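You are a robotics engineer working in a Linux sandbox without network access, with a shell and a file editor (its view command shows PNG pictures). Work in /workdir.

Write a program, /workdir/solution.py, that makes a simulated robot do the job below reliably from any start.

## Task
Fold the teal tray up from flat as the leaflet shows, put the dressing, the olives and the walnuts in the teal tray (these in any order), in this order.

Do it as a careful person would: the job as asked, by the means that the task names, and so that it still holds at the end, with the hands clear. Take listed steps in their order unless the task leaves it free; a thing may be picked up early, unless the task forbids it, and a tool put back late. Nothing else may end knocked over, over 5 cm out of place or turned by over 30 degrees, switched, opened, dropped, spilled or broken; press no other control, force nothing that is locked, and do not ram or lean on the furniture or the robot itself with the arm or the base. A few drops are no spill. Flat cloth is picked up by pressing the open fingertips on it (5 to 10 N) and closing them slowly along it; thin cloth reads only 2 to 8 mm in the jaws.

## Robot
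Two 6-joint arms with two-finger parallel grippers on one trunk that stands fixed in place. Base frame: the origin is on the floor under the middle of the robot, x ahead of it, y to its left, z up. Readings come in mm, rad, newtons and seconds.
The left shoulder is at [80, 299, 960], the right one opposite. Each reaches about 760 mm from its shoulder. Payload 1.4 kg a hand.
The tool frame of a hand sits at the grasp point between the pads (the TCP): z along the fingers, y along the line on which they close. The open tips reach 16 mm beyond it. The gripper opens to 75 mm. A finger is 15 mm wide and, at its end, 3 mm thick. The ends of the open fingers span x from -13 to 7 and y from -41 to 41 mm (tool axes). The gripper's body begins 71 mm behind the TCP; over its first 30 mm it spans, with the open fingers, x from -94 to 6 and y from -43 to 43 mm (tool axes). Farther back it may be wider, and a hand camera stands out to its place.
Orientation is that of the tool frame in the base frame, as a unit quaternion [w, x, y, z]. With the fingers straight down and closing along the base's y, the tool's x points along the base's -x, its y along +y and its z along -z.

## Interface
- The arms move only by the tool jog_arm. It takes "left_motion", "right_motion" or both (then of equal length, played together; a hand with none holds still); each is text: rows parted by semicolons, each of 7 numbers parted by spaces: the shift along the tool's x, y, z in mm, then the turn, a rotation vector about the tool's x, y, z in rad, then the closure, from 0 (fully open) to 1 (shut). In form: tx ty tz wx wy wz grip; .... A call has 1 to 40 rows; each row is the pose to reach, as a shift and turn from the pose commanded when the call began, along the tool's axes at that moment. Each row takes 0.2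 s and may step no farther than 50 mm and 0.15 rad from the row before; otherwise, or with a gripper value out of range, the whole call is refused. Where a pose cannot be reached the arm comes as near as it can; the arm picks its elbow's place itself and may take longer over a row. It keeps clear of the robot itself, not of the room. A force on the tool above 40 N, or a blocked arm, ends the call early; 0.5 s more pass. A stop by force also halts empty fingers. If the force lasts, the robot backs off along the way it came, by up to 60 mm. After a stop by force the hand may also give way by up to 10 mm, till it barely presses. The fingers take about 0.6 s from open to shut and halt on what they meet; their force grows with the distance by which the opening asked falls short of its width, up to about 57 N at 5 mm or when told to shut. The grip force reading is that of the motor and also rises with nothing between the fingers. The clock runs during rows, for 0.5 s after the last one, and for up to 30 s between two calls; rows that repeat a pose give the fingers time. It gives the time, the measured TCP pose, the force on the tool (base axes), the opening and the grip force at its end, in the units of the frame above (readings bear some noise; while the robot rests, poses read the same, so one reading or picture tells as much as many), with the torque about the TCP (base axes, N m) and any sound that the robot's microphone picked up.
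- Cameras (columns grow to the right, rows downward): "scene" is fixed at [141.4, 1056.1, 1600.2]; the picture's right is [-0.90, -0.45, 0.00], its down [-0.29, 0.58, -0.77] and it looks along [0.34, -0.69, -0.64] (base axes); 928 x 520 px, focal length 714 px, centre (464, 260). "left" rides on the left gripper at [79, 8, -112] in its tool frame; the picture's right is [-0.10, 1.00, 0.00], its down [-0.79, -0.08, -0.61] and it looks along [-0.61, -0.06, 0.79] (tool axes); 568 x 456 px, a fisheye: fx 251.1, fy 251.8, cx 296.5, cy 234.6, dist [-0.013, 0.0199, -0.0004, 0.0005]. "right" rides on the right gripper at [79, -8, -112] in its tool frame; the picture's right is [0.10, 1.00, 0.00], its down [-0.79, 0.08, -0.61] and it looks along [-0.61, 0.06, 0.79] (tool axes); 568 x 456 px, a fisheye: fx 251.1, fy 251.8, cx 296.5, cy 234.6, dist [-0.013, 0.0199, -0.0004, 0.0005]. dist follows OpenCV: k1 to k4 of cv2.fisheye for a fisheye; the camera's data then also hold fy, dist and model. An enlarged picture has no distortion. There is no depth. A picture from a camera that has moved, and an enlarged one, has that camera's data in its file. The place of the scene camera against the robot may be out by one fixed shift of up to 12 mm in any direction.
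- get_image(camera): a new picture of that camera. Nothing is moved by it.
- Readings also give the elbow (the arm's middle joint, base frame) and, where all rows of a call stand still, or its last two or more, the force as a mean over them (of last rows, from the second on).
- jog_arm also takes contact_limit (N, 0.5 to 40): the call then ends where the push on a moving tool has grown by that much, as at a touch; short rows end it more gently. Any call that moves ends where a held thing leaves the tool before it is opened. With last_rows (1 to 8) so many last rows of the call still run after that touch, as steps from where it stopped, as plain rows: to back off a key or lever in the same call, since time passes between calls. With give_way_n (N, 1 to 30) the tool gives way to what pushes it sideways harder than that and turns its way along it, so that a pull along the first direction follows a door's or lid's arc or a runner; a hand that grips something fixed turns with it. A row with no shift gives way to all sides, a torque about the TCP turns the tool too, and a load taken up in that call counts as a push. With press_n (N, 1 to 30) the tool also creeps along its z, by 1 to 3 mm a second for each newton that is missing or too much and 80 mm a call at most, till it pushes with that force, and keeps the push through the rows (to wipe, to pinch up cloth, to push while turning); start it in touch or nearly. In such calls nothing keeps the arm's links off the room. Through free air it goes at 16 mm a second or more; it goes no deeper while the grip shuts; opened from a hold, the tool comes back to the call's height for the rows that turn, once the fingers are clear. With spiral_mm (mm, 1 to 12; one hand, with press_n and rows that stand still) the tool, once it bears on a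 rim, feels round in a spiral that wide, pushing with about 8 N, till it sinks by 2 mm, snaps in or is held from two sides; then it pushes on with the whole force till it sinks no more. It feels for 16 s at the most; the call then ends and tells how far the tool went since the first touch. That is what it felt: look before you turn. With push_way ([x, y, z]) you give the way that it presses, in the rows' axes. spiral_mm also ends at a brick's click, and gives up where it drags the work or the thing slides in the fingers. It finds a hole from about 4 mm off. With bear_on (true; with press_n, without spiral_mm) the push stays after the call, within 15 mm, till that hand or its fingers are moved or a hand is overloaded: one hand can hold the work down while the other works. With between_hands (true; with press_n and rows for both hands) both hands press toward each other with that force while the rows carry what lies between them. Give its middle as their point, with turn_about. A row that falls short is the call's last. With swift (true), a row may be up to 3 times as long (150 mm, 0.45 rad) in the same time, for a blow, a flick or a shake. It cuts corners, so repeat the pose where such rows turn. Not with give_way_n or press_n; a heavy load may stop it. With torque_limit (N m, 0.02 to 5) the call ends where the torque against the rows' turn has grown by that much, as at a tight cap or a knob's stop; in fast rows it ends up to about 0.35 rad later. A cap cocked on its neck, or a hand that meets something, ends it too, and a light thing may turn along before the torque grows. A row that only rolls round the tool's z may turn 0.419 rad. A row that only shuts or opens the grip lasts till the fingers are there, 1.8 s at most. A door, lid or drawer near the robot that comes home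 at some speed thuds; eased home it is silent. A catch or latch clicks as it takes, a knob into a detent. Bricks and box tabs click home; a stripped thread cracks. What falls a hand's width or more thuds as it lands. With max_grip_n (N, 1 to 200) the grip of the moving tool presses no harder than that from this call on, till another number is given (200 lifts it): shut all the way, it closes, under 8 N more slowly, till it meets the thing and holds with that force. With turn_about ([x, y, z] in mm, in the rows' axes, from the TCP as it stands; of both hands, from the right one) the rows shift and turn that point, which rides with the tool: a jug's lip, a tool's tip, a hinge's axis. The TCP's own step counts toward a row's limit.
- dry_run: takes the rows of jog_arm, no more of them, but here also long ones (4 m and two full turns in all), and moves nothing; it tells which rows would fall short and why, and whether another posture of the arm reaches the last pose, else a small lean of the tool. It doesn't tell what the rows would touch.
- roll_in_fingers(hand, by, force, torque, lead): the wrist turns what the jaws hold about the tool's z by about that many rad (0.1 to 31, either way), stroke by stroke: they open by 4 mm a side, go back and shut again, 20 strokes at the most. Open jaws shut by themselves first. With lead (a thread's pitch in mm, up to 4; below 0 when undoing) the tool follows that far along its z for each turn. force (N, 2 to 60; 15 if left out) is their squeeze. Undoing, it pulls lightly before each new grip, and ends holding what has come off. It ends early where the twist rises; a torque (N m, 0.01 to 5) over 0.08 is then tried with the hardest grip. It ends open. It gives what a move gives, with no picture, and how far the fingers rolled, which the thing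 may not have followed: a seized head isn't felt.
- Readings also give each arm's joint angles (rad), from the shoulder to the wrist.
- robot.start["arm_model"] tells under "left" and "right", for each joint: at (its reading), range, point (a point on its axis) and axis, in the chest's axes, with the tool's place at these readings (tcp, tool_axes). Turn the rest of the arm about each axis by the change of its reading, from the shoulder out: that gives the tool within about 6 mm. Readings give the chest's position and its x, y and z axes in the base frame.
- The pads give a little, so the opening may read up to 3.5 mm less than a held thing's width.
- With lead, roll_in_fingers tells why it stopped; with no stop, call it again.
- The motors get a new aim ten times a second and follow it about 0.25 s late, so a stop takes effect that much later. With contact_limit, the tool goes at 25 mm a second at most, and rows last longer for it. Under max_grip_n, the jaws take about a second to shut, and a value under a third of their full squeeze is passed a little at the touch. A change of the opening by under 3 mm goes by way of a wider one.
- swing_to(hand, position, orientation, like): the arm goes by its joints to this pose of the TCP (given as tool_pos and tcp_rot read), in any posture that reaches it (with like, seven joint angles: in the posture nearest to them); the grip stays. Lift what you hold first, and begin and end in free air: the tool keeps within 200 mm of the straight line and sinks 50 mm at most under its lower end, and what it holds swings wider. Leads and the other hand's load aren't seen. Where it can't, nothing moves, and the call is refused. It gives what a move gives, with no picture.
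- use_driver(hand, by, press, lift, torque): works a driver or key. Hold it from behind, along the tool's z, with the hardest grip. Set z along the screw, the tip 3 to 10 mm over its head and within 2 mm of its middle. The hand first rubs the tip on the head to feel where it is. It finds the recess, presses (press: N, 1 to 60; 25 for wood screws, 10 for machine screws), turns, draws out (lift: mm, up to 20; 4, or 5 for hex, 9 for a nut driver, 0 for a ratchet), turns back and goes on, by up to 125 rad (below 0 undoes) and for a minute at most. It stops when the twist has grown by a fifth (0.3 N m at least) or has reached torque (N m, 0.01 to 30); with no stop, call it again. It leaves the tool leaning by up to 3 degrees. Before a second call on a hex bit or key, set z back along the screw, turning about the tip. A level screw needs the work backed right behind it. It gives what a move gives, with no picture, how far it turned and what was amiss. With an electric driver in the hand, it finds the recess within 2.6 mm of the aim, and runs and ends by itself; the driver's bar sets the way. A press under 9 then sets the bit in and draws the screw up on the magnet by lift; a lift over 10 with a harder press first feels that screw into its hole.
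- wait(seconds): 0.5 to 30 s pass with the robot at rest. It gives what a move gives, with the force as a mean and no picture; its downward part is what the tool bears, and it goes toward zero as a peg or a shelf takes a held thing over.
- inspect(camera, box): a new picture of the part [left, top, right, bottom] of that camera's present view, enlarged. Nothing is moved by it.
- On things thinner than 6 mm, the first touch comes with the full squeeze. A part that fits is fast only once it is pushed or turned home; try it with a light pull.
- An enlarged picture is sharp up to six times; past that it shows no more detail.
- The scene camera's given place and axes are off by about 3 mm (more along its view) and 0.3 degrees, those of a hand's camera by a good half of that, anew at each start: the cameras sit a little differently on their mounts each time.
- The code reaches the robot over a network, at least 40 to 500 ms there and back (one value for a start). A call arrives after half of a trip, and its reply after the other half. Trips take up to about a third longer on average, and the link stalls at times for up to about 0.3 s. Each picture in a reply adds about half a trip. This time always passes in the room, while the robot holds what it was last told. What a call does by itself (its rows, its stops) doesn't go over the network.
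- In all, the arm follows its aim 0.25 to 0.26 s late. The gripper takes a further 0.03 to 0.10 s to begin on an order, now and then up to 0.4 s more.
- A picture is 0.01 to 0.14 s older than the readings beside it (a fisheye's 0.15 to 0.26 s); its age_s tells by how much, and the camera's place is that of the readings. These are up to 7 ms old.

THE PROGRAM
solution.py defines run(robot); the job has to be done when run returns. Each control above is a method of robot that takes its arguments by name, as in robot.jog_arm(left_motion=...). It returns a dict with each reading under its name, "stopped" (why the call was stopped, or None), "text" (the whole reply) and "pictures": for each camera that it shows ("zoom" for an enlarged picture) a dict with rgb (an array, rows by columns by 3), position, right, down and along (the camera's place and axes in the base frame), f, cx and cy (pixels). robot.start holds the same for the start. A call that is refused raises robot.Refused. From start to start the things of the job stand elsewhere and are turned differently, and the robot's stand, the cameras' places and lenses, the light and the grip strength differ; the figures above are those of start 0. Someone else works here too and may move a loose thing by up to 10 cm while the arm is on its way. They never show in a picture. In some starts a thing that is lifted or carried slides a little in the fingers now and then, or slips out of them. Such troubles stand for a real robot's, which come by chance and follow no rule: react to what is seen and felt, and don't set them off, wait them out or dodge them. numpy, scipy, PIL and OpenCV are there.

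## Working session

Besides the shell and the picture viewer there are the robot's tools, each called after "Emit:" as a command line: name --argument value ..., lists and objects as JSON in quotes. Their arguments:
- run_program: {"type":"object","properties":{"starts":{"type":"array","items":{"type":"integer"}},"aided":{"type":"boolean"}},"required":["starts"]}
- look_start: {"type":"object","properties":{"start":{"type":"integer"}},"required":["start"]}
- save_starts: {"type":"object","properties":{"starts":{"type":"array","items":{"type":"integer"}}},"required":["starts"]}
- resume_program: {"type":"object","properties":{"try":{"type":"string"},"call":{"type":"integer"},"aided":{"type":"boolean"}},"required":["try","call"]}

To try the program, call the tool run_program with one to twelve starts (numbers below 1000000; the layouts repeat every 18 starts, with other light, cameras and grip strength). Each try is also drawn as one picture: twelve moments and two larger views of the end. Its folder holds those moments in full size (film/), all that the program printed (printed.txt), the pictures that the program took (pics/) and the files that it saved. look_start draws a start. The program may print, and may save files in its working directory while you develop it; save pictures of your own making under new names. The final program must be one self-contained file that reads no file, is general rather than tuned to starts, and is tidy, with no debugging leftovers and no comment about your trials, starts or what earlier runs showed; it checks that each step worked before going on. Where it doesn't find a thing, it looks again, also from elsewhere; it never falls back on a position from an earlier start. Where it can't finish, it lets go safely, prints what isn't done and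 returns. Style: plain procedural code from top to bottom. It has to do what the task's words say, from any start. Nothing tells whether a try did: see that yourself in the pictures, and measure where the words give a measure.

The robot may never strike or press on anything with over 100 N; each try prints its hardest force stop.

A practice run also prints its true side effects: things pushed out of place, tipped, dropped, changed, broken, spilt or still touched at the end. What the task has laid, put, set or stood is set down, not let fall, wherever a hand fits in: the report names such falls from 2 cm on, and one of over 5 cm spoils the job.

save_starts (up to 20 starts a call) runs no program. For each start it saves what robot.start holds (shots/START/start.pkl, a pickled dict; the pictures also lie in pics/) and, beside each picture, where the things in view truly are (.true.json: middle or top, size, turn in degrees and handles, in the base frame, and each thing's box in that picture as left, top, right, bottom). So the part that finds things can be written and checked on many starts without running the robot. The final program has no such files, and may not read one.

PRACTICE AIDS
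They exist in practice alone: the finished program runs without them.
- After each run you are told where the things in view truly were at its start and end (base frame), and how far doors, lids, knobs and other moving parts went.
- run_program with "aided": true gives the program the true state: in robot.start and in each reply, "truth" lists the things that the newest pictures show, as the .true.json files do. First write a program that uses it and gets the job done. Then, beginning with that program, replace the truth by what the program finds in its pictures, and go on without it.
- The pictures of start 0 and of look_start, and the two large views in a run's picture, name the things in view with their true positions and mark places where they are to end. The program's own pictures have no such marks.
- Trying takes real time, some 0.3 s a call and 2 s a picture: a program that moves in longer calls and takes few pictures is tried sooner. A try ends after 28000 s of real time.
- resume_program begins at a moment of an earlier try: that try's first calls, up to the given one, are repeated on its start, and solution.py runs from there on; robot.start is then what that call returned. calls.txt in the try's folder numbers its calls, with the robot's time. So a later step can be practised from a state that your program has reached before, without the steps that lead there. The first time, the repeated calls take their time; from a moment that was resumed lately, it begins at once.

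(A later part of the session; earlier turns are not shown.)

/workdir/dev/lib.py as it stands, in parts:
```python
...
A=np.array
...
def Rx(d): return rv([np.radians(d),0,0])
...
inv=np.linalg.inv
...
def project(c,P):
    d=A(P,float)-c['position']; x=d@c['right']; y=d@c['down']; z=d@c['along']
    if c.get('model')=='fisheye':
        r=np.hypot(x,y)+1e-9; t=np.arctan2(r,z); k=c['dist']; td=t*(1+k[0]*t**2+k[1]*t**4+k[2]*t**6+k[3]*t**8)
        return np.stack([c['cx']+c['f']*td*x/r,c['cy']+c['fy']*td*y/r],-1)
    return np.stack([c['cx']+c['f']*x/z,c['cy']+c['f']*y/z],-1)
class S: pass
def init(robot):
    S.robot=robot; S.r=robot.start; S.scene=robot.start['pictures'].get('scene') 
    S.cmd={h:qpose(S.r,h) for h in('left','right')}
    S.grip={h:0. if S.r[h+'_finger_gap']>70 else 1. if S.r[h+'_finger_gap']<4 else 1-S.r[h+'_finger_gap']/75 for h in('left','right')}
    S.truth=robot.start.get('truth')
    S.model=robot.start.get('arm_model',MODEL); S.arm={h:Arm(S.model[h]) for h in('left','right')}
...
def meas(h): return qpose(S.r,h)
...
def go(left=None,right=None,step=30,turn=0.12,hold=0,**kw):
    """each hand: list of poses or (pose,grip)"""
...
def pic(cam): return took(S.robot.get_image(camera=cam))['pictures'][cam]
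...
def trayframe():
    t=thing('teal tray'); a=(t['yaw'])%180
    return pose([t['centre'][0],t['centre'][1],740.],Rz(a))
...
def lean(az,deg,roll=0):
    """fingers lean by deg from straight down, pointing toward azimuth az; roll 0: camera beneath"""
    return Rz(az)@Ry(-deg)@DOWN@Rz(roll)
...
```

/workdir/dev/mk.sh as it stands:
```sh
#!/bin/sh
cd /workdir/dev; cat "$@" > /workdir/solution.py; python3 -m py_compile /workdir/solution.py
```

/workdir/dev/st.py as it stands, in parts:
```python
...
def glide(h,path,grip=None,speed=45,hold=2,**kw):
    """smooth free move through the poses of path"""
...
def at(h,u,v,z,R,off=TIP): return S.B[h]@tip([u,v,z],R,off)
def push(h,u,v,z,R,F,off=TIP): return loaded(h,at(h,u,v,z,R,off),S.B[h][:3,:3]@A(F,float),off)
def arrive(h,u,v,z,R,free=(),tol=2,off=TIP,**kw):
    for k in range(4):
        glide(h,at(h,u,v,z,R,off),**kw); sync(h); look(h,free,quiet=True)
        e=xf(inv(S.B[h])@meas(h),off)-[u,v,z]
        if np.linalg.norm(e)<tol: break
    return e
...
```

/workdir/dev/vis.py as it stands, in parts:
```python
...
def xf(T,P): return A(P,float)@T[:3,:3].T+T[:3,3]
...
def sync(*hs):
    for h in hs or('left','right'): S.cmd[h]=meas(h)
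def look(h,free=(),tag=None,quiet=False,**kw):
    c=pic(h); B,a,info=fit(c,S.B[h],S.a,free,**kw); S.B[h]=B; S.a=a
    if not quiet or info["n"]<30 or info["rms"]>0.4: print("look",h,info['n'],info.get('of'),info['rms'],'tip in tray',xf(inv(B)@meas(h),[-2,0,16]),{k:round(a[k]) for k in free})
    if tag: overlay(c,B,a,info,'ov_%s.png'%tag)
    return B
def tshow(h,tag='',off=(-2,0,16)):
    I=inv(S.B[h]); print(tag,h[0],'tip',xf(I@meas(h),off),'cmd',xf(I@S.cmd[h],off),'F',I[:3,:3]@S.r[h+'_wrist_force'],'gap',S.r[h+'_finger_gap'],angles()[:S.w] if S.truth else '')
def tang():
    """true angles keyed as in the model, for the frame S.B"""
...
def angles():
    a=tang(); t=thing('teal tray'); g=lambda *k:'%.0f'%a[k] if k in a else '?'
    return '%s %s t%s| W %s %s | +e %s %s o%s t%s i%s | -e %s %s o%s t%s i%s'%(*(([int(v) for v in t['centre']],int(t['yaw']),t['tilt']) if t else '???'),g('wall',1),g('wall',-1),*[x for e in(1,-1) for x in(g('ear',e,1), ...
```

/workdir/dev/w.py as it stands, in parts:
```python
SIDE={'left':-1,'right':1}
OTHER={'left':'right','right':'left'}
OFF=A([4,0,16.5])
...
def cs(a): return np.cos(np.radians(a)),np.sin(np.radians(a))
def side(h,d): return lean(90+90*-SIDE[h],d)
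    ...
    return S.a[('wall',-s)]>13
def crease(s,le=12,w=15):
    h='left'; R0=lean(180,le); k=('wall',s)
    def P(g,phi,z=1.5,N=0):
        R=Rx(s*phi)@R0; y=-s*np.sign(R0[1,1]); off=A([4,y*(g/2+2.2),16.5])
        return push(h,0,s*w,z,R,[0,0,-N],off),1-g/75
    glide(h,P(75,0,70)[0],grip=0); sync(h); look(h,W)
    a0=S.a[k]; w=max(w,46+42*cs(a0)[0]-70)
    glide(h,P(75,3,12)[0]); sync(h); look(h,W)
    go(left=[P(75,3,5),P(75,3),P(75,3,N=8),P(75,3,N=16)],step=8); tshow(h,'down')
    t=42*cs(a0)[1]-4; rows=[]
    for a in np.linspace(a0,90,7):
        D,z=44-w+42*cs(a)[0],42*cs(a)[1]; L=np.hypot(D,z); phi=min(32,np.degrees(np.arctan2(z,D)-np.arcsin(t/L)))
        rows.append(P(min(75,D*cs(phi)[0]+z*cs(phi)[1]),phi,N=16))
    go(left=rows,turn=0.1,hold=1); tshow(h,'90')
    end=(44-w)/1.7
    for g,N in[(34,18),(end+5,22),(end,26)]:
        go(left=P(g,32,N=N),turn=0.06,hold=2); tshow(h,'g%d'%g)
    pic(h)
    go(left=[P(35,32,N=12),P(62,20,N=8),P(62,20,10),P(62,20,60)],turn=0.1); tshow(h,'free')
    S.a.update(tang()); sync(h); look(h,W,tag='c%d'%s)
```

Emit:
run_program --starts '[2]' --aided true

```text
start 2: the program ran to its end; ended at 115 s after 92 calls; force stops 0; side effects: none; picture: runs/042_start2/film.png
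truly, at the start (base frame, mm): teal tray middle [413.0, 118.0, 741.0], turned -82.0 degrees; dressing middle [659.0, -130.0, 796.0], turned -46.0 degrees; teal tray inside top [417.0, 118.0, 742.0], turned -82.0 degrees; olives middle [667.0, -209.0, 790.0], turned -38.0 degrees; walnuts middle [675.0, -289.0, 783.0], turned -30.0 degrees; teal tray front wall middle [347.0, 109.0, 741.0], turned to -0.0 degrees (shut 90.0, open 0.0); teal tray left front ear middle [332.0, 230.0, 741.0], turned to 0.0 degrees (shut 90.0, open 0.0); teal tray right front ear middle [365.0, -12.0, 741.0], turned to 0.0 degrees (shut 90.0, open 0.0); teal tray left outer wall middle [396.0, 244.0, 741.0], turned to 0.0 degrees (shut 90.0, open 0.0); teal tray right outer wall middle [431.0, -8.0, 741.0], turned to 0.0 degrees (shut 90.0, open 0.0); teal tray left wall top middle [393.0, 267.0, 741.0], turned to -0.0 degrees (shut 90.0, open 0.0); teal tray right wall top middle [434.0, -31.0, 741.0], turned to -0.0 degrees (shut 90.0, open 0.0); teal tray back wall middle [480.0, 127.0, 741.0], turned to -0.0 degrees (shut 90.0, open 0.0); teal tray left inner wall middle [390.0, 289.0, 741.0], turned to -0.0 degrees (shut 90.0, open 0.0); teal tray right inner wall middle [437.0, -53.0, 741.0], turned to -0.0 degrees (shut 90.0, open 0.0); teal tray left back ear middle [461.0, 248.0, 741.0], turned to 0.0 degrees (shut 90.0, open 0.0)
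truly, at the end (base frame, mm): teal tray middle [402.0, 114.0, 741.0], turned -83.0 degrees; dressing middle [659.0, -130.0, 796.0], turned -46.0 degrees; teal tray inside top [406.0, 115.0, 742.0], turned -83.0 degrees; olives middle [667.0, -209.0, 790.0], turned -38.0 degrees; walnuts middle [675.0, -289.0, 783.0], turned -30.0 degrees; teal tray front wall middle [336.0, 106.0, 747.0], turned to 17.3 degrees (shut 90.0, open 0.0); teal tray back wall middle [467.0, 123.0, 748.0], turned to 20.8 degrees (shut 90.0, open 0.0); teal tray left front ear middle [322.0, 228.0, 747.0], turned to 0.3 degrees (shut 90.0, open 0.0); teal tray right front ear middle [354.0, -15.0, 747.0], turned to 0.3 degrees (shut 90.0, open 0.0); teal tray left outer wall middle [385.0, 240.0, 741.0], turned to 0.6 degrees (shut 90.0, open 0.0); teal tray right outer wall middle [418.0, -12.0, 741.0], turned to 0.5 degrees (shut 90.0, open 0.0); teal tray left wall top middle [382.0, 263.0, 741.0], turned to -0.0 degrees (shut 90.0, open 0.0); teal tray right wall top middle [421.0, -35.0, 741.0], turned to -0.0 degrees (shut 90.0, open 0.0); teal tray left back ear middle [450.0, 244.0, 748.0], turned to 0.4 degrees (shut 90.0, open 0.0); teal tray right back ear middle [481.0, 1.0, 748.0], turned to 0.3 degrees (shut 90.0, open 0.0); teal tray left inner wall middle [380.0, 286.0, 742.0], turned to -0.0 degrees (shut 90.0, open 0.0)
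truly, parts that move: teal tray front wall turns from 90 (shut) to 0 (open) degrees: -0 at the start, -0.1 to 43.3 on the way, 17.3 at the end; teal tray left front ear turns from 90 (shut) to 0 (open) degrees: 0 at the start, 0 to 0.4 on the way, 0.3 at the end; teal tray right front ear turns from 90 (shut) to 0 (open) degrees: 0 at the start, 0 to 0.3 on the way, 0.3 at the end; teal tray left outer wall turns from 90 (shut) to 0 (open) degrees: 0 at the start, 0 to 0.9 on the way, 0.6 at the end; teal tray right outer wall turns from 90 (shut) to 0 (open) degrees: 0 at the start, 0 to 0.8 on the way, 0.5 at the end; teal tray left wall top turns from 90 (shut) to 0 (open) degrees: -0 at the start, -0 to -0 on the way, -0 at the end; teal tray right wall top turns from 90 (shut) to 0 (open) degrees: -0 at the start, -0 to -0 on the way, -0 at the end; teal tray back wall turns from 90 (shut) to 0 (open) degrees: -0 at the start, -0 to 49.6 on the way, 20.8 at the end
W 0 -0 |
top r tip [-71.4  30.7 100.7] cmd [-63.8  10.6 101.4] F [-4.1  8.7  3.4] gap 0.0 [432, 117, 776] -82 t50| W 5 50 
rest [417, 115, 741] -82 t0| W 1 18 |
{('wall', 1): 0, ('wall', -1): 18}
push l tip [ 70.9 -85.9   0. ] cmd [ 74.5 -58.6  -5.5] F [-0.9 -6.4 10.1] gap 0.0 [417, 115, 741] -82 t1| W 0 18 |
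   ! ['the right forearm leant on something, up to 4 N']
top l tip [ 69.7 -23.7  95.6] cmd [73.5 -3.6 95.4] F [-0.2 -8.9  0.6] gap 0.0 [405, 113, 772] -82 t43| W 43 42
   ! ['the right forearm leant on something, up to 5 N']
rest [417, 117, 741] -82 t0| W 16 22 
{('wall', 1): 14, ('wall', -1): 23}
T 87.8
look left 159 159 0.19 tip in tray [ -5.4 -52.9  72.6] {('wall', 1): 16, ('wall', -1): 20}
look left 126 126 0.18 tip in tray [ -8.1 -58.5  16.9] {('wall', 1): 14, ('wall', -1): 22}
down l tip [ -3.9 -54.4   2.8] cmd [ -3.4 -54.5  -2.8] F [-0.5 -1.  14.5] gap 74.9 [417, 117, 741] -82 t0| W 16 22 
90 l tip [ -6.2 -37.7  12.3] cmd [ 4.6 -9.3 -4.3] F [-0.9 -3.1  8.1] gap 46.3 [408, 115, 741] -82 t0| W 16 21 
g34 l tip [ -6.  -29.5   8.4] cmd [  6.2   0.5 -10.3] F [ 0.  -2.7  9. ] gap 33.6 [405, 115, 741] -82 t0| W 16 21 
g21 l tip [ -5.6 -22.4   4. ] cmd [  9.4  14.2 -18.4] F [-0.6 -4.  11.7] gap 20.8 [404, 114, 741] -82 t0| W 16 21 
g16 l tip [ -4.3 -17.7   1. ] cmd [ 12.7  24.6 -24.3] F [-0.5 -4.1 13.5] gap 15.8 [404, 114, 741] -82 t0| W 16 21 
free l tip [ -6.2 -46.9  68.8] cmd [ -5.8 -46.   73. ] F [-1.4 -0.6 -1.6] gap 62.4 [403, 114, 741] -82 t0| W 16 21 
look left 124 124 0.13 tip in tray [ -4.8 -60.4  68.4] {('wall', 1): 13, ('wall', -1): 21}
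look left 150 150 0.15 tip in tray [-1.6 54.6 77.2] {('wall', 1): 15, ('wall', -1): 21}
look left 129 129 0.11 tip in tray [-4.9 58.2 14.9] {('wall', 1): 16, ('wall', -1): 22}
down l tip [-4.2 58.6  5.3] cmd [ 6.7 72.6 -0.7] F [-0.6  0.7 13.2] gap 74.9 [403, 114, 741] -82 t0| W 16 21 
90 l tip [-3.1 39.9 17.5] cmd [-1.7 20.5  0.4] F [ 0.   3.  13.1] gap 45.0 [403, 114, 741] -83 t0| W 17 21 
g34 l tip [-2.5 35.7 14.2] cmd [-1.3 12.3 -5.3] F [-1.   3.3 13. ] gap 33.4 [403, 114, 741] -83 t0| W 17 21 
g21 l tip [-2.3 30.7 10.1] cmd [ -0.7   0.6 -13.6] F [-0.2  3.  17.1] gap 20.4 [402, 114, 741] -83 t0| W 17 21 
g16 l tip [-2.  28.3  8.5] cmd [  0.   -7.2 -19.3] F [-0.9  3.4 17.2] gap 15.4 [402, 114, 741] -83 t0| W 17 21 
free l tip [-7.1 48.8 74. ] cmd [-5.4 46.9 73.9] F [ 0. -0. -2.] gap 62.3 [402, 114, 741] -83 t0| W 17 21 
look left 130 130 0.13 tip in tray [-8.7 47.  71. ] {('wall', 1): 17, ('wall', -1): 22}
```

```bash
cd /workdir/runs/042_start2; cut -c1-90 calls.txt | sed -n '50,80p'; ls film pics | head -70 | tr '\n' ' '
```

```text
50 62.7 s jog_arm
51 62.8 s get_image
52 64.2 s jog_arm
53 64.3 s get_image
54 64.5 s get_image
55 66.1 s jog_arm
56 66.2 s get_image
57 67.6 s jog_arm
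58 67.7 s get_image
59 69.2 s jog_arm
60 71.3 s jog_arm
61 75.7 s jog_arm
62 76.8 s jog_arm
63 79.4 s jog_arm
64 79.5 s get_image
65 79.6 s get_image
66 83.3 s jog_arm
67 86.2 s jog_arm
68 87.8 s jog_arm
69 89.8 s jog_arm
70 89.8 s get_image
71 91.5 s jog_arm
72 91.6 s get_image
73 93.3 s jog_arm
74 95.5 s jog_arm
75 96.6 s jog_arm
76 97.8 s jog_arm
77 99.0 s jog_arm
78 99.0 s get_image
79 101.0 s jog_arm
80 101.1 s get_image
film: 00_0s.png 01_11s.png 02_24s.png 03_30s.png 04_40s.png 05_53s.png 06_64s.png 07_77s.png 08_90s.png 09_95s.png 10_107s.png 11_115s.png  pics: 000_left.json 000_left.png 000_right.json 000_right.png 000_scene.json 000_scene.png 004_left.json 004_left.png 008_right.json 008_right.png 011_left.json 011_left.png 014_left.json 014_left.png 015_right.json 015_right.png 017_right.json 017_right.png 019_right.json 019_right.png 021_right.json 021_right.png 029_left.json 029_left.png 030_right.json 030_right.png 034_left.json 034_left.png 036_left.json 036_left.png 037_right.json 037_right.png 040_right.json 040_right.png 042_right.json 042_right.png 044_right.json 044_right.png 046_right.json 046_right.png 054_left.json 054_left.png 055_right.json 055_right.png 059_right.json 059_right.png 061_right.json 061_right.png 064_right.json 064_right.png 065_left.json 065_left.png 067_left.json 067_left.png 069_left.json 
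```

View /workdir/runs/042_start2/film.png

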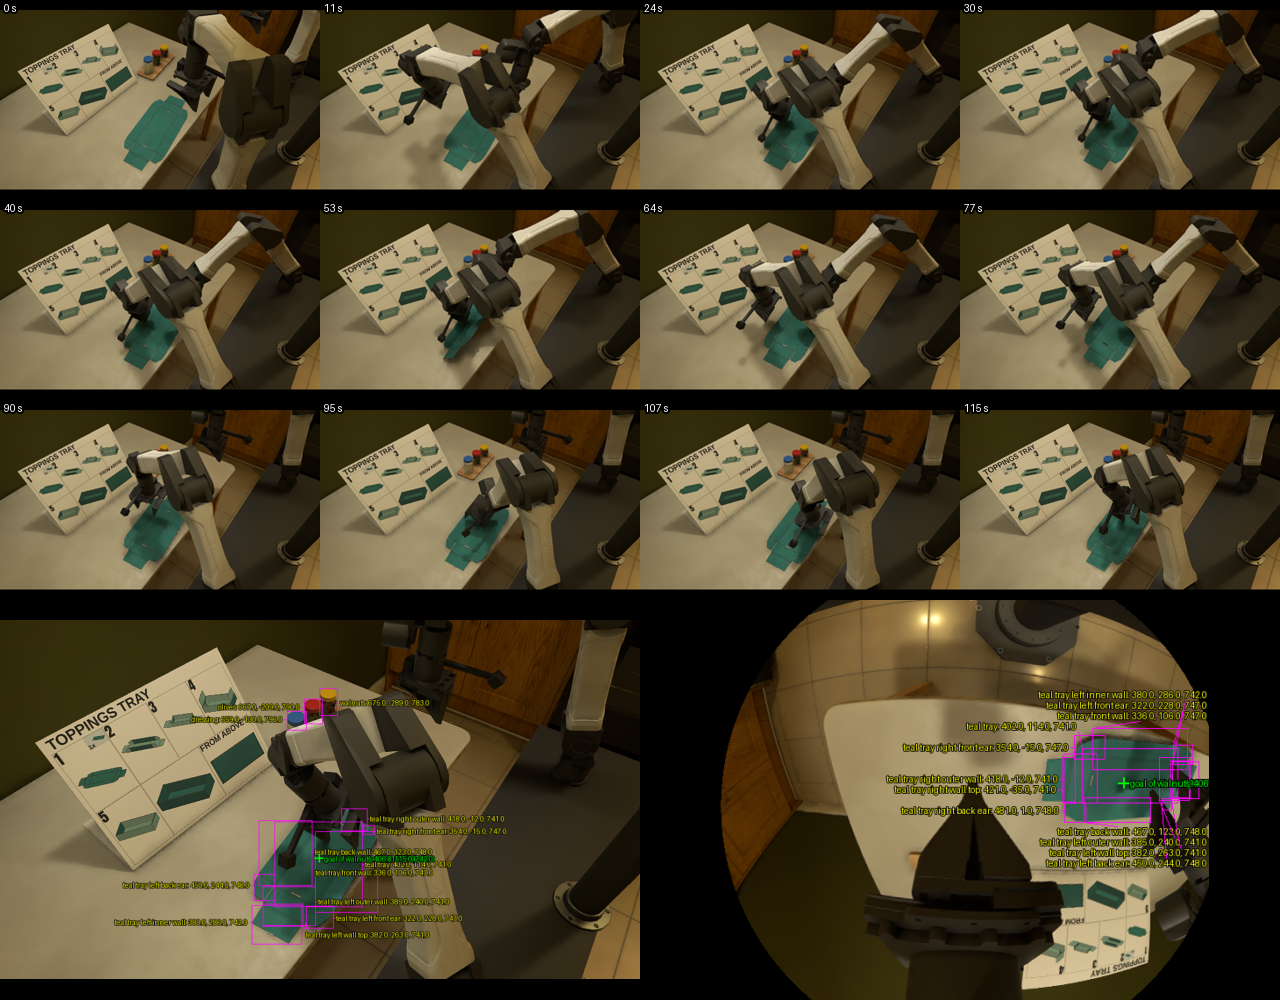

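```bash
cd /workdir/dev; cat > e24.py <<'EOF'
SH=[]
def snap(h,off=(4,0,16.5),half=110):
    c=pic(h); q=project(c,xf(meas(h),off)).astype(int)
    im=np.pad(c['rgb'],((200,200),(200,200),(0,0)))[q[1]+200-int(half*.8):q[1]+200+int(half*.8),q[0]+200-half:q[0]+200+half]
    SH.append(cv2.resize((255*(im/255.)**0.7).astype(np.uint8),(375,300),interpolation=cv2.INTER_CUBIC))
    L=SH+[SH[0]*0]*(-len(SH)%4)
    cv2.imwrite('z.png',np.vstack([np.hstack(L[i:i+4]) for i in range(0,len(L),4)])[...,::-1])
def resume(robot):
    init(robot); B=trayframe(); S.B={'left':B,'right':B}; S.a.update(tang())
EOF
cat > e25.py <<'EOF'
def run(robot):
    resume(robot); s=-1; le=12; w=15
    h='left'; R0=lean(180,le); k=('wall',s)
    def P(g,phi,z=1.5,N=0):
        R=Rx(s*phi)@R0; y=-s*np.sign(R0[1,1]); off=A([4,y*(g/2+2.2),16.5])
        return push(h,0,s*w,z,R,[0,0,-N],off),1-g/75
    def rep(t):
        snap(h); g=S.r['left_finger_gap']; M=inv(S.B[h])@meas(h); y=-s*np.sign(R0[1,1])
        print(t,'in',xf(M,[4,y*g/2,16.5]),'out',xf(M,[4,-y*g/2,16.5]),'gap',g,S.r['left_gripper_force'],'F',S.B[h][:3,:3].T@S.r['left_wrist_force'],angles()[:32])
    glide(h,P(75,0,70)[0],grip=0); sync(h); look(h,W)
    a0=S.a[k]
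    glide(h,P(75,3,12)[0]); sync(h); look(h,W)
    go(left=[P(75,3,5),P(75,3),P(75,3,N=8),P(75,3,N=16)],step=8); rep('down')
    t=42*cs(a0)[1]-4; rows=[]
    for a in np.linspace(a0,90,7):
        D,z=44-w+42*cs(a)[0],42*cs(a)[1]; L=np.hypot(D,z); phi=min(32,np.degrees(np.arctan2(z,D)-np.arcsin(t/L)))
        go(left=P(min(75,D*cs(phi)[0]+z*cs(phi)[1]),phi,N=16),hold=1); rep('%d %d'%(a,phi))
EOF
./mk.sh lib.py vis.py st.py w.py e24.py e25.py
```

```text
(no output)
```

Emit:
resume_program --try "042_start2" --call 68 --aided true

```text
start 2: the program ran to its end; ended at 101 s after 20 calls; force stops 0; side effects: topping tray is still touched; picture: runs/043_start2/film.png
truly, at the start (base frame, mm): teal tray middle [413.0, 118.0, 741.0], turned -82.0 degrees; dressing middle [659.0, -130.0, 796.0], turned -46.0 degrees; teal tray inside top [417.0, 118.0, 742.0], turned -82.0 degrees; olives middle [667.0, -209.0, 790.0], turned -38.0 degrees; walnuts middle [675.0, -289.0, 783.0], turned -30.0 degrees; teal tray front wall middle [347.0, 109.0, 741.0], turned to -0.0 degrees (shut 90.0, open 0.0); teal tray left front ear middle [332.0, 230.0, 741.0], turned to 0.0 degrees (shut 90.0, open 0.0); teal tray right front ear middle [365.0, -12.0, 741.0], turned to 0.0 degrees (shut 90.0, open 0.0); teal tray left outer wall middle [396.0, 244.0, 741.0], turned to 0.0 degrees (shut 90.0, open 0.0); teal tray right outer wall middle [431.0, -8.0, 741.0], turned to 0.0 degrees (shut 90.0, open 0.0); teal tray left wall top middle [393.0, 267.0, 741.0], turned to -0.0 degrees (shut 90.0, open 0.0); teal tray right wall top middle [434.0, -31.0, 741.0], turned to -0.0 degrees (shut 90.0, open 0.0); teal tray back wall middle [480.0, 127.0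, 741.0], turned to -0.0 degrees (shut 90.0, open 0.0); teal tray left inner wall middle [390.0, 289.0, 741.0], turned to -0.0 degrees (shut 90.0, open 0.0); teal tray right inner wall middle [437.0, -53.0, 741.0], turned to -0.0 degrees (shut 90.0, open 0.0); teal tray left back ear middle [461.0, 248.0, 741.0], turned to 0.0 degrees (shut 90.0, open 0.0)
truly, at the end (base frame, mm): teal tray middle [418.0, 117.0, 741.0], turned -82.0 degrees; dressing middle [659.0, -130.0, 796.0], turned -46.0 degrees; teal tray inside top [422.0, 117.0, 742.0], turned -82.0 degrees; olives middle [667.0, -209.0, 790.0], turned -38.0 degrees; walnuts middle [675.0, -289.0, 783.0], turned -30.0 degrees; teal tray back wall middle [483.0, 126.0, 749.0], turned to 21.6 degrees (shut 90.0, open 0.0); teal tray front wall middle [352.0, 108.0, 747.0], turned to 15.7 degrees (shut 90.0, open 0.0); teal tray left back ear middle [465.0, 247.0, 748.0], turned to 0.4 degrees (shut 90.0, open 0.0); teal tray left outer wall middle [401.0, 243.0, 741.0], turned to 0.6 degrees (shut 90.0, open 0.0); teal tray right back ear middle [498.0, 4.0, 748.0], turned to 0.3 degrees (shut 90.0, open 0.0); teal tray right outer wall middle [435.0, -9.0, 741.0], turned to 0.5 degrees (shut 90.0, open 0.0); teal tray left wall top middle [398.0, 266.0, 741.0], turned to 0.0 degrees (shut 90.0, open 0.0); teal tray left front ear middle [338.0, 230.0, 746.0], turned to 0.3 degrees (shut 90.0, open 0.0); teal tray right front ear middle [371.0, -13.0, 746.0], turned to 0.3 degrees (shut 90.0, open 0.0); teal tray right wall top middle [438.0, -32.0, 741.0], turned to -0.0 degrees (shut 90.0, open 0.0); teal tray left inner wall middle [395.0, 288.0, 742.0], turned to -0.0 degrees (shut 90.0, open 0.0)
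truly, parts that move: teal tray front wall turns from 90 (shut) to 0 (open) degrees: -0 at the start, -0.1 to 43.3 on the way, 15.7 at the end; teal tray left front ear turns from 90 (shut) to 0 (open) degrees: 0 at the start, 0 to 0.4 on the way, 0.3 at the end; teal tray right front ear turns from 90 (shut) to 0 (open) degrees: 0 at the start, 0 to 0.3 on the way, 0.3 at the end; teal tray left outer wall turns from 90 (shut) to 0 (open) degrees: 0 at the start, 0 to 0.9 on the way, 0.6 at the end; teal tray right outer wall turns from 90 (shut) to 0 (open) degrees: 0 at the start, 0 to 0.8 on the way, 0.5 at the end; teal tray left wall top turns from 90 (shut) to 0 (open) degrees: -0 at the start, -0 to -0 on the way, 0 at the end; teal tray right wall top turns from 90 (shut) to 0 (open) degrees: -0 at the start, -0 to -0 on the way, -0 at the end; teal tray back wall turns from 90 (shut) to 0 (open) degrees: -0 at the start, -0 to 49.6 on the way, 21.6 at the end
look left 158 158 0.22 tip in tray [ -4.5 -53.   74. ] {('wall', 1): 16, ('wall', -1): 20}
look left 123 123 0.15 tip in tray [ -8.4 -58.   15.7] {('wall', 1): 13, ('wall', -1): 22}
down in [  0.9 -17.1  -1. ] out [  0.8 -91.9   3. ] gap 74.9 0.1 F [-0.6 -0.9 14.2] [417, 117, 741] -82 t0| W 16 22 
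20 3 in [  0.7 -17.3  -0.6] out [  0.7 -86.4   3.2] gap 69.2 1.9 F [-2.  -1.6 12.4] [417, 117, 741] -82 t0| W 16 23 
32 10 in [ -0.  -17.9  -0.7] out [ -0.  -84.3  11. ] gap 67.4 1.2 F [-3.1 -2.7 13.8] [417, 117, 741] -82 t0| W 16 29 
43 16 in [ -0.2 -17.9  -0.7] out [ -0.2 -79.9  17.9] gap 64.7 0.0 F [-0.5 -1.4 13. ] [418, 117, 741] -82 t0| W 16 22 
55 23 in [ -0.3 -17.6  -0.7] out [ -0.3 -74.1  24.2] gap 61.7 0.0 F [-0.6 -1.5 11. ] [418, 117, 741] -82 t0| W 16 22 
66 30 in [ -0.2 -17.2  -1.3] out [ -0.2 -67.5  28. ] gap 58.2 0.1 F [ 2.1 -1.  10.2] [418, 117, 741] -82 t0| W 16 22 
78 32 in [ -0.1 -17.4  -1.6] out [ -0.  -62.1  26.1] gap 52.6 0.0 F [-0.9 -3.2 10.3] [419, 117, 741] -82 t0| W 16 22 
90 32 in [  0.3 -17.7  -1.6] out [  0.3 -56.6  22.6] gap 45.8 0.1 F [ 0.  -1.1 10.2] [418, 117, 741] -82 t0| W 16 22
```

```bash
cd /workdir/dev; python3 - <<'EOF'
s=open('w.py').read()
j=s.index('def crease')
s=s[:j]+'''def crease(s,le=12,w=15,G=9):
    h='left'; R0=lean(180,le); k=('wall',s); y=-s*np.sign(R0[1,1])
    def P(g,phi,z=1.5,N=0,ask=None):
        R=Rx(s*phi)@R0; off=A([4,y*(g/2+2.2),16.5])
        return push(h,0,s*w,z,R,[0,0,-N],off),1-(g if ask is None else ask)/75
    def rep(t):
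        g=S.r['left_finger_gap']; M=inv(S.B[h])@meas(h)
        print(t,'in',xf(M,[4,y*g/2,16.5])[1:],'out',xf(M,[4,-y*g/2,16.5])[1:],'gap',g,S.r['left_gripper_force'],'F',(S.B[h][:3,:3].T@S.r['left_wrist_force'])[1:],angles()[:S.w])
    glide(h,P(75,0,70)[0],grip=0,max_grip_n=200); sync(h); look(h,W,quiet=True)
    a0=S.a[k]
    glide(h,P(75,2,12)[0]); sync(h); look(h,W,quiet=True)
    go(left=[P(75,2,5),P(75,2),P(75,2,N=9),P(75,2,N=18)],step=8); rep('down')
    t=42*cs(a0)[1]-3; rows=[]
    for a in np.linspace(a0,90,8):
        D,z=44-w+42*cs(a)[0],42*cs(a)[1]; L=np.hypot(D,z); phi=min(32,np.degrees(np.arctan2(z,D)-np.arcsin(t/L)))
        rows.append(P(min(75,D*cs(phi)[0]+z*cs(phi)[1]),phi,N=18,ask=42))
    go(left=rows[:1],max_grip_n=G); rep('grip')
    go(left=rows[1:],turn=0.1,hold=1,max_grip_n=G); rep('90')
    end=(44-w)/1.7
    for g,N in[(33,20),(end+6,24),(end,28)]:
        go(left=P(g,32,N=N),turn=0.06,hold=2,max_grip_n=200); rep('g%d'%g)
    pic(h)
    go(left=[P(35,32,N=12),P(62,20,N=8),P(62,20,10),P(62,20,60)],turn=0.1); rep('free')
    S.a.update(tang()); sync(h); look(h,W,tag='c%d'%s)
'''
open('w.py','w').write(s)
EOF
cat > e25.py <<'EOF'
def run(robot):
    resume(robot); S.w=99; crease(-1); crease(1,le=22)
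EOF
./mk.sh lib.py vis.py st.py w.py e24.py e25.py
```

```text
(no output)
```

Emit:
resume_program --try "042_start2" --call 68 --aided true

```text
start 2: the program ran to its end; ended at 118 s after 26 calls; force stops 0; side effects: none; picture: runs/044_start2/film.png
truly, at the start (base frame, mm): teal tray middle [413.0, 118.0, 741.0], turned -82.0 degrees; dressing middle [659.0, -130.0, 796.0], turned -46.0 degrees; teal tray inside top [417.0, 118.0, 742.0], turned -82.0 degrees; olives middle [667.0, -209.0, 790.0], turned -38.0 degrees; walnuts middle [675.0, -289.0, 783.0], turned -30.0 degrees; teal tray front wall middle [347.0, 109.0, 741.0], turned to -0.0 degrees (shut 90.0, open 0.0); teal tray left front ear middle [332.0, 230.0, 741.0], turned to 0.0 degrees (shut 90.0, open 0.0); teal tray right front ear middle [365.0, -12.0, 741.0], turned to 0.0 degrees (shut 90.0, open 0.0); teal tray left outer wall middle [396.0, 244.0, 741.0], turned to 0.0 degrees (shut 90.0, open 0.0); teal tray right outer wall middle [431.0, -8.0, 741.0], turned to 0.0 degrees (shut 90.0, open 0.0); teal tray left wall top middle [393.0, 267.0, 741.0], turned to -0.0 degrees (shut 90.0, open 0.0); teal tray right wall top middle [434.0, -31.0, 741.0], turned to -0.0 degrees (shut 90.0, open 0.0); teal tray back wall middle [480.0, 127.0, 741.0], turned to -0.0 degrees (shut 90.0, open 0.0); teal tray left inner wall middle [390.0, 289.0, 741.0], turned to -0.0 degrees (shut 90.0, open 0.0); teal tray right inner wall middle [437.0, -53.0, 741.0], turned to -0.0 degrees (shut 90.0, open 0.0); teal tray left back ear middle [461.0, 248.0, 741.0], turned to 0.0 degrees (shut 90.0, open 0.0)
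truly, at the end (base frame, mm): teal tray middle [402.0, 117.0, 741.0], turned -83.0 degrees; dressing middle [659.0, -130.0, 796.0], turned -46.0 degrees; teal tray inside top [406.0, 117.0, 742.0], turned -83.0 degrees; olives middle [667.0, -209.0, 790.0], turned -38.0 degrees; walnuts middle [675.0, -289.0, 783.0], turned -30.0 degrees; teal tray front wall middle [337.0, 108.0, 749.0], turned to 22.5 degrees (shut 90.0, open 0.0); teal tray back wall middle [467.0, 125.0, 749.0], turned to 21.4 degrees (shut 90.0, open 0.0); teal tray left front ear middle [323.0, 230.0, 749.0], turned to 0.4 degrees (shut 90.0, open 0.0); teal tray right front ear middle [355.0, -13.0, 748.0], turned to 0.3 degrees (shut 90.0, open 0.0); teal tray left outer wall middle [386.0, 243.0, 741.0], turned to 0.6 degrees (shut 90.0, open 0.0); teal tray right outer wall middle [419.0, -9.0, 741.0], turned to 0.3 degrees (shut 90.0, open 0.0); teal tray left wall top middle [383.0, 266.0, 741.0], turned to -0.0 degrees (shut 90.0, open 0.0); teal tray right wall top middle [422.0, -32.0, 741.0], turned to -0.0 degrees (shut 90.0, open 0.0); teal tray left back ear middle [450.0, 247.0, 748.0], turned to 0.3 degrees (shut 90.0, open 0.0); teal tray right back ear middle [481.0, 3.0, 748.0], turned to 0.3 degrees (shut 90.0, open 0.0); teal tray left inner wall middle [380.0, 288.0, 742.0], turned to -0.0 degrees (shut 90.0, open 0.0)
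truly, parts that move: teal tray front wall turns from 90 (shut) to 0 (open) degrees: -0 at the start, -0 to 22.5 on the way, 22.5 at the end; teal tray left front ear turns from 90 (shut) to 0 (open) degrees: 0 at the start, 0 to 0.4 on the way, 0.4 at the end; teal tray right front ear turns from 90 (shut) to 0 (open) degrees: 0 at the start, 0 to 0.3 on the way, 0.3 at the end; teal tray left outer wall turns from 90 (shut) to 0 (open) degrees: 0 at the start, 0 to 0.7 on the way, 0.6 at the end; teal tray right outer wall turns from 90 (shut) to 0 (open) degrees: 0 at the start, 0 to 0.6 on the way, 0.3 at the end; teal tray left wall top turns from 90 (shut) to 0 (open) degrees: -0 at the start, -0 to -0 on the way, -0 at the end; teal tray right wall top turns from 90 (shut) to 0 (open) degrees: -0 at the start, -0 to -0 on the way, -0 at the end; teal tray back wall turns from 90 (shut) to 0 (open) degrees: -0 at the start, -0 to 24.2 on the way, 21.4 at the end
down in [-17.   -1.4] out [-91.9   1. ] gap 74.9 0.1 F [ 1.1 13.7] [417, 117, 741] -82 t0| W 16 22 | +e 0 0 o1 t-0 i-0 | -e 0 0 o1 t-0 i-0
grip in [-27.3  -1.5] out [-84.1   1.7] gap 56.9 3.8 F [ 2.2 13. ] [415, 116, 741] -82 t0| W 16 24 | +e 0 0 o0 t-0 i-0 | -e 0 0 o0 t-0 i-0
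90 in [-17.8  -2.1] out [-53.5  19.6] gap 41.8 0.1 F [-3.   9.2] [393, 115, 741] -82 t0| W 16 22 | +e 0 0 o0 t-0 i-0 | -e 0 0 o0 t-0 i-0
g33 in [-16.6  -2.7] out [-43.8  14. ] gap 32.0 0.1 F [-4.6 10.6] [392, 115, 741] -82 t0| W 16 22 | +e 0 0 o0 t-0 i-0 | -e 0 0 o0 t-0 i-0
g23 in [-13.1  -3.9] out [-32.    7.6] gap 22.1 0.1 F [-4.4 12.4] [390, 114, 741] -82 t0| W 16 22 | +e 0 0 o1 t-0 i-0 | -e 0 0 o0 t-0 i-0
g17 in [-11.7  -5.5] out [-25.4   2.7] gap 16.0 0.0 F [-3.1 17.3] [391, 114, 741] -82 t0| W 16 22 | +e 0 0 o1 t-0 i-0 | -e 0 0 o0 t-0 i-0
free in [-17.3  57.8] out [-75.5  78.9] gap 61.9 0.0 F [-0.6 -1.9] [390, 114, 741] -82 t0| W 16 22 | +e 0 0 o1 t-0 i-0 | -e 0 0 o0 t-0 i-0
look left 124 125 0.13 tip in tray [ -3.7 -73.   70. ] {('wall', 1): 15, ('wall', -1): 21}
down in [23.2  0.4] out [98.   4.4] gap 74.9 0.1 F [ 0.2 11.5] [390, 114, 741] -82 t0| W 16 22 | +e 0 0 o1 t-0 i-0 | -e 0 0 o0 t-0 i-0
grip in [28.   0.8] out [89.2  4.4] gap 61.3 6.8 F [ 0.3 12.7] [389, 114, 741] -83 t0| W 16 22 | +e 0 0 o1 t-0 i-0 | -e 0 0 o0 t-0 i-0
90 in [28.3  3.5] out [64.1 27.2] gap 43.0 0.1 F [1.  9.9] [401, 117, 741] -83 t0| W 22 21 | +e 0 0 o1 t-0 i-0 | -e 0 0 o0 t-0 i-0
g33 in [27.8  3.1] out [54.7 21. ] gap 32.3 0.0 F [ 5.4 11.3] [401, 117, 741] -82 t0| W 22 21 | +e 0 0 o1 t-0 i-0 | -e 0 0 o0 t-0 i-0
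g23 in [27.8  2.6] out [46.4 15. ] gap 22.4 0.2 F [ 4.8 14.5] [401, 117, 741] -83 t0| W 22 21 | +e 0 0 o1 t-0 i-0 | -e 0 0 o0 t-0 i-0
g17 in [27.6  2.2] out [41.1 11.2] gap 16.3 0.1 F [ 5.7 17. ] [401, 117, 741] -83 t0| W 22 21 | +e 0 0 o1 t-0 i-0 | -e 0 0 o0 t-0 i-0
free in [19.7 61.4] out [78.3 82.9] gap 62.5 0.1 F [-3.4 -0.7] [402, 117, 741] -83 t0| W 22 21 | +e 0 0 o1 t-0 i-0 | -e 0 0 o0 t-0 i-0
look left 128 128 0.09 tip in tray [-6.2 58.7 71.1] {('wall', 1): 23, ('wall', -1): 22}
```

```bash
cd /workdir/dev; cat >> w.py <<'EOF'
def fold(h,N=30):
    """the other hand holds the base, h pushes its wall up and over"""
    o=OTHER[h]; s=SIDE[h]; R=side(h,27); Ro=side(o,36); u=-s*72; uo=s*38; k=('wall',s)
    off=A([4,-2.2*s*np.sign(R[1,1]),16.5])
    glide(h,at(h,u,s*105,55,R,off),grip=1)
    arrive(o,uo,-s*18,55,Ro,off=OFF,free=W,tol=30,grip=1)
    arrive(o,uo,-s*18,8,Ro,off=OFF,free=W,tol=3)
    go(**{o:[at(o,uo,-s*18,1.5,Ro,OFF)]+[push(o,uo,-s*18,1.5,Ro,[0,s*4*f,-N*f],OFF) for f in(0.3,0.65,1)]},step=49)
    sync(h); look(h,W,quiet=True)
    def P(a,f=1):
        c,n=cs(a)
        if a<100:
            z=np.clip(42*n-12,3,28); v=46+42*c+(42*n-z)*0.2+n; F=[0,-s*f*min(9,(2.4+a/55)/n),0]
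        else:
            v=46+30*c+n; z=0.75+30*n-c; F=[0,-s*f*6*n,f*6*c]
        return push(h,u,s*v,z,R,F,off)
    top=148
    for t in range(3):
        a0=S.a[k]; c,n=cs(a0)
        arrive(h,u,s*(46+42*c+9),np.clip(42*n-12,3,28),R,off=off,free=W,tol=3)
        go(**{h:[P(a0,0.3),P(a0,0.7),P(a0)]+[P(a) for a in np.arange(a0+6,92,8)]},step=49); tshow(h,'90',off)
        go(**{h:[P(a) for a in np.linspace(101,top,7)]},step=49,hold=1); tshow(h,'top',off)
        go(**{h:[P(top-15,0.8),P(118,0.5),P(101,0.3),P(85,0),at(h,u,s*75,30,R,off)]},step=49,hold=1)
        sync(h); S.a[k]=80; look(h,W); print('rest',angles())
        if tang()[k]>82: break
        top+=(86-tang()[k])/0.6; S.a.update(tang())
    glide(h,[at(h,u,s*80,70,R,off)])
    go(**{o:[at(o,uo,-s*18,1.5,Ro,OFF),at(o,uo,-s*18,8,Ro,OFF),at(o,uo,-s*18,70,Ro,OFF)]},step=20,hold=1)
    S.a.update(tang())
EOF
cat > e25.py <<'EOF'
def run(robot):
    resume(robot); S.w=36; sync()
    for h in SIDE: look(h,W)
    fold('left'); fold('right')
    for h in SIDE: pic(h)
EOF
./mk.sh lib.py vis.py st.py w.py e24.py e25.py
```

```text
(no output)
```

Emit:
resume_program --try "042_start2" --call 63 --aided true

```text
start 2: the program ran to its end; ended at 158 s after 70 calls; force stops 0; side effects: none; picture: runs/045_start2/film.png
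truly, at the start (base frame, mm): teal tray middle [413.0, 118.0, 741.0], turned -82.0 degrees; dressing middle [659.0, -130.0, 796.0], turned -46.0 degrees; teal tray inside top [417.0, 118.0, 742.0], turned -82.0 degrees; olives middle [667.0, -209.0, 790.0], turned -38.0 degrees; walnuts middle [675.0, -289.0, 783.0], turned -30.0 degrees; teal tray front wall middle [347.0, 109.0, 741.0], turned to -0.0 degrees (shut 90.0, open 0.0); teal tray left front ear middle [332.0, 230.0, 741.0], turned to 0.0 degrees (shut 90.0, open 0.0); teal tray right front ear middle [365.0, -12.0, 741.0], turned to 0.0 degrees (shut 90.0, open 0.0); teal tray left outer wall middle [396.0, 244.0, 741.0], turned to 0.0 degrees (shut 90.0, open 0.0); teal tray right outer wall middle [431.0, -8.0, 741.0], turned to 0.0 degrees (shut 90.0, open 0.0); teal tray left wall top middle [393.0, 267.0, 741.0], turned to -0.0 degrees (shut 90.0, open 0.0); teal tray right wall top middle [434.0, -31.0, 741.0], turned to -0.0 degrees (shut 90.0, open 0.0); teal tray back wall middle [480.0, 127.0, 741.0], turned to -0.0 degrees (shut 90.0, open 0.0); teal tray left inner wall middle [390.0, 289.0, 741.0], turned to -0.0 degrees (shut 90.0, open 0.0); teal tray right inner wall middle [437.0, -53.0, 741.0], turned to -0.0 degrees (shut 90.0, open 0.0); teal tray left back ear middle [461.0, 248.0, 741.0], turned to 0.0 degrees (shut 90.0, open 0.0)
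truly, at the end (base frame, mm): teal tray middle [419.0, 117.0, 741.0], turned -78.0 degrees; dressing middle [659.0, -130.0, 796.0], turned -46.0 degrees; teal tray inside top [423.0, 118.0, 742.0], turned -78.0 degrees; olives middle [667.0, -209.0, 790.0], turned -38.0 degrees; walnuts middle [675.0, -289.0, 783.0], turned -30.0 degrees; teal tray back wall middle [468.0, 127.0, 762.0], turned to 77.9 degrees (shut 90.0, open 0.0); teal tray right front ear middle [394.0, -14.0, 759.0], turned to -1.0 degrees (shut 90.0, open 0.0); teal tray front wall middle [368.0, 106.0, 761.0], turned to 73.4 degrees (shut 90.0, open 0.0); teal tray left back ear middle [442.0, 247.0, 760.0], turned to -1.1 degrees (shut 90.0, open 0.0); teal tray left outer wall middle [392.0, 241.0, 741.0], turned to 0.7 degrees (shut 90.0, open 0.0); teal tray left front ear middle [343.0, 226.0, 759.0], turned to -1.0 degrees (shut 90.0, open 0.0); teal tray right outer wall middle [446.0, -7.0, 741.0], turned to 0.4 degrees (shut 90.0, open 0.0); teal tray left wall top middle [387.0, 264.0, 742.0], turned to -0.0 degrees (shut 90.0, open 0.0); teal tray right wall top middle [451.0, -30.0, 741.0], turned to -0.0 degrees (shut 90.0, open 0.0); teal tray left inner wall middle [383.0, 286.0, 742.0], turned to -0.0 degrees (shut 90.0, open 0.0); teal tray right inner wall middle [455.0, -52.0, 741.0], turned to -0.0 degrees (shut 90.0, open 0.0)
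truly, parts that move: teal tray front wall turns from 90 (shut) to 0 (open) degrees: -0 at the start, -0.1 to 134.1 on the way, 73.4 at the end; teal tray left front ear turns from 90 (shut) to 0 (open) degrees: 0 at the start, -1.4 to 0.4 on the way, -1 at the end; teal tray right front ear turns from 90 (shut) to 0 (open) degrees: 0 at the start, -1.4 to 0.3 on the way, -1 at the end; teal tray left outer wall turns from 90 (shut) to 0 (open) degrees: 0 at the start, 0 to 0.9 on the way, 0.7 at the end; teal tray right outer wall turns from 90 (shut) to 0 (open) degrees: 0 at the start, 0 to 0.8 on the way, 0.4 at the end; teal tray left wall top turns from 90 (shut) to 0 (open) degrees: -0 at the start, -0 to -0 on the way, -0 at the end; teal tray right wall top turns from 90 (shut) to 0 (open) degrees: -0 at the start, -0 to -0 on the way, -0 at the end; teal tray back wall turns from 90 (shut) to 0 (open) degrees: -0 at the start, -0 to 138.3 on the way, 77.9 at the end
48.2  27.5] cmd [ 73.5 -31.1  26.5] F [ 0.6 -3.9  0.5] gap 0.0 [417, 117, 741] -82 t0| W 16 88 | +e
top l tip [ 71.5 -23.8  17.2] cmd [76.8 -3.9 13.5] F [ 0.6 -3.7  4.4] gap 0.0 [417, 117, 741] -82 t0| W 16 138 | +
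look left 88 103 0.53 tip in tray [ 69.9 -78.7  31.4] {('wall', 1): 16, ('wall', -1): 81}
rest [417, 117, 741] -82 t0| W 16 72 | +e 0 -1 o0 t-0 i-0 | -e 0 -1 o0 t-0 i-0
look left 96 108 0.49 tip in tray [ 64.6 -69.9  31.4] {('wall', 1): 16, ('wall', -1): 75}
90 l tip [ 71.7 -42.3  27. ] cmd [ 73.5 -34.8  26.5] F [-0.9 -3.5 -0.2] gap 0.0 [417, 117, 741] -82 t0| W 16 98 | +e
top l tip [ 69.4 -30.7  10. ] cmd [76.4 -9.2  2.6] F [-0.6 -3.2  4.6] gap 0.0 [417, 117, 741] -82 t0| W 16 138 | +
look left 110 118 0.4 tip in tray [ 65.8 -77.2  36.1] {('wall', 1): 16, ('wall', -1): 80}
rest [417, 117, 741] -82 t0| W 16 77 | +e 0 -1 o0 t-0 i-0 | -e 0 -1 o0 t-0 i-0
90 l tip [ 72.3 -41.3  27.2] cmd [ 73.5 -31.1  26.5] F [-0.2 -4.8  0.6] gap 0.0 [417, 117, 741] -82 t0| W 16 102 | +
top l tip [ 70.8 -42.2   3.6] cmd [ 75.7 -16.3  -4.8] F [-0.6 -2.6  3.1] gap 0.0 [417, 117, 741] -82 t0| W 16 113 | +
look left 126 131 0.45 tip in tray [ 61.5 -77.8  32. ] {('wall', 1): 16, ('wall', -1): 70}
rest [415, 117, 741] -80 t0| W 16 78 | +e 0 -1 o0 t-0 i-0 | -e 0 -1 o0 t-0 i-0
90 r tip [-72.5  60.6  29.5] cmd [-69.6  35.6  31.4] F [-1.1  7.7  3.7] gap 0.0 [416, 117, 741] -80 t0| W 60 78 | +e
top r tip [-73.5  19.7  17.1] cmd [-74.7  11.2  15.6] F [0.6 2.7 2. ] gap 0.0 [416, 117, 741] -80 t0| W 134 78 | +
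look right 100 102 0.37 tip in tray [-70.4  78.9  39.9] {('wall', 1): 72, ('wall', -1): 77}
rest [416, 117, 741] -80 t0| W 68 78 | +e 0 -1 o0 t-0 i-0 | -e -0 -1 o0 t-0 i-0
90 r tip [-70.6  38.5  28. ] cmd [-69.6  32.6  31.5] F [-1.9  3.7  0.2] gap 0.0 [416, 117, 741] -80 t0| W 98 78 | +e
top r tip [-72.   41.6  -2.4] cmd [-77.2  19.8  -2.2] F [-0.8  7.5  4.4] gap 0.0 [416, 117, 741] -80 t0| W 114 78 | +
look right 103 110 0.38 tip in tray [-64.9  79.5  32.3] {('wall', 1): 76, ('wall', -1): 76}
rest [417, 117, 741] -79 t0| W 71 78 | +e -1 -1 o0 t-0 i-0 | -e -1 -1 o0 t-0 i-0
90 r tip [-73.1  41.9  30.4] cmd [-69.7  35.9  31.4] F [-1.1  4.1  1.2] gap 0.0 [417, 117, 741] -79 t0| W 94 78 | +e
top r tip [-72.9  45.4  -3.2] cmd [-78.1  32.6 -15.8] F [-1.3  2.5 21.6] gap 0.0 [417, 117, 741] -79 t0| W 113 78 | +
look right 114 118 0.43 tip in tray [-69.5  80.2  26.3] {('wall', 1): 74, ('wall', -1): 82}
rest [419, 118, 741] -78 t0| W 73 78 | +e -1 -1 o1 t-0 i-0 | -e -1 -1 o0 t-0 i-0
```

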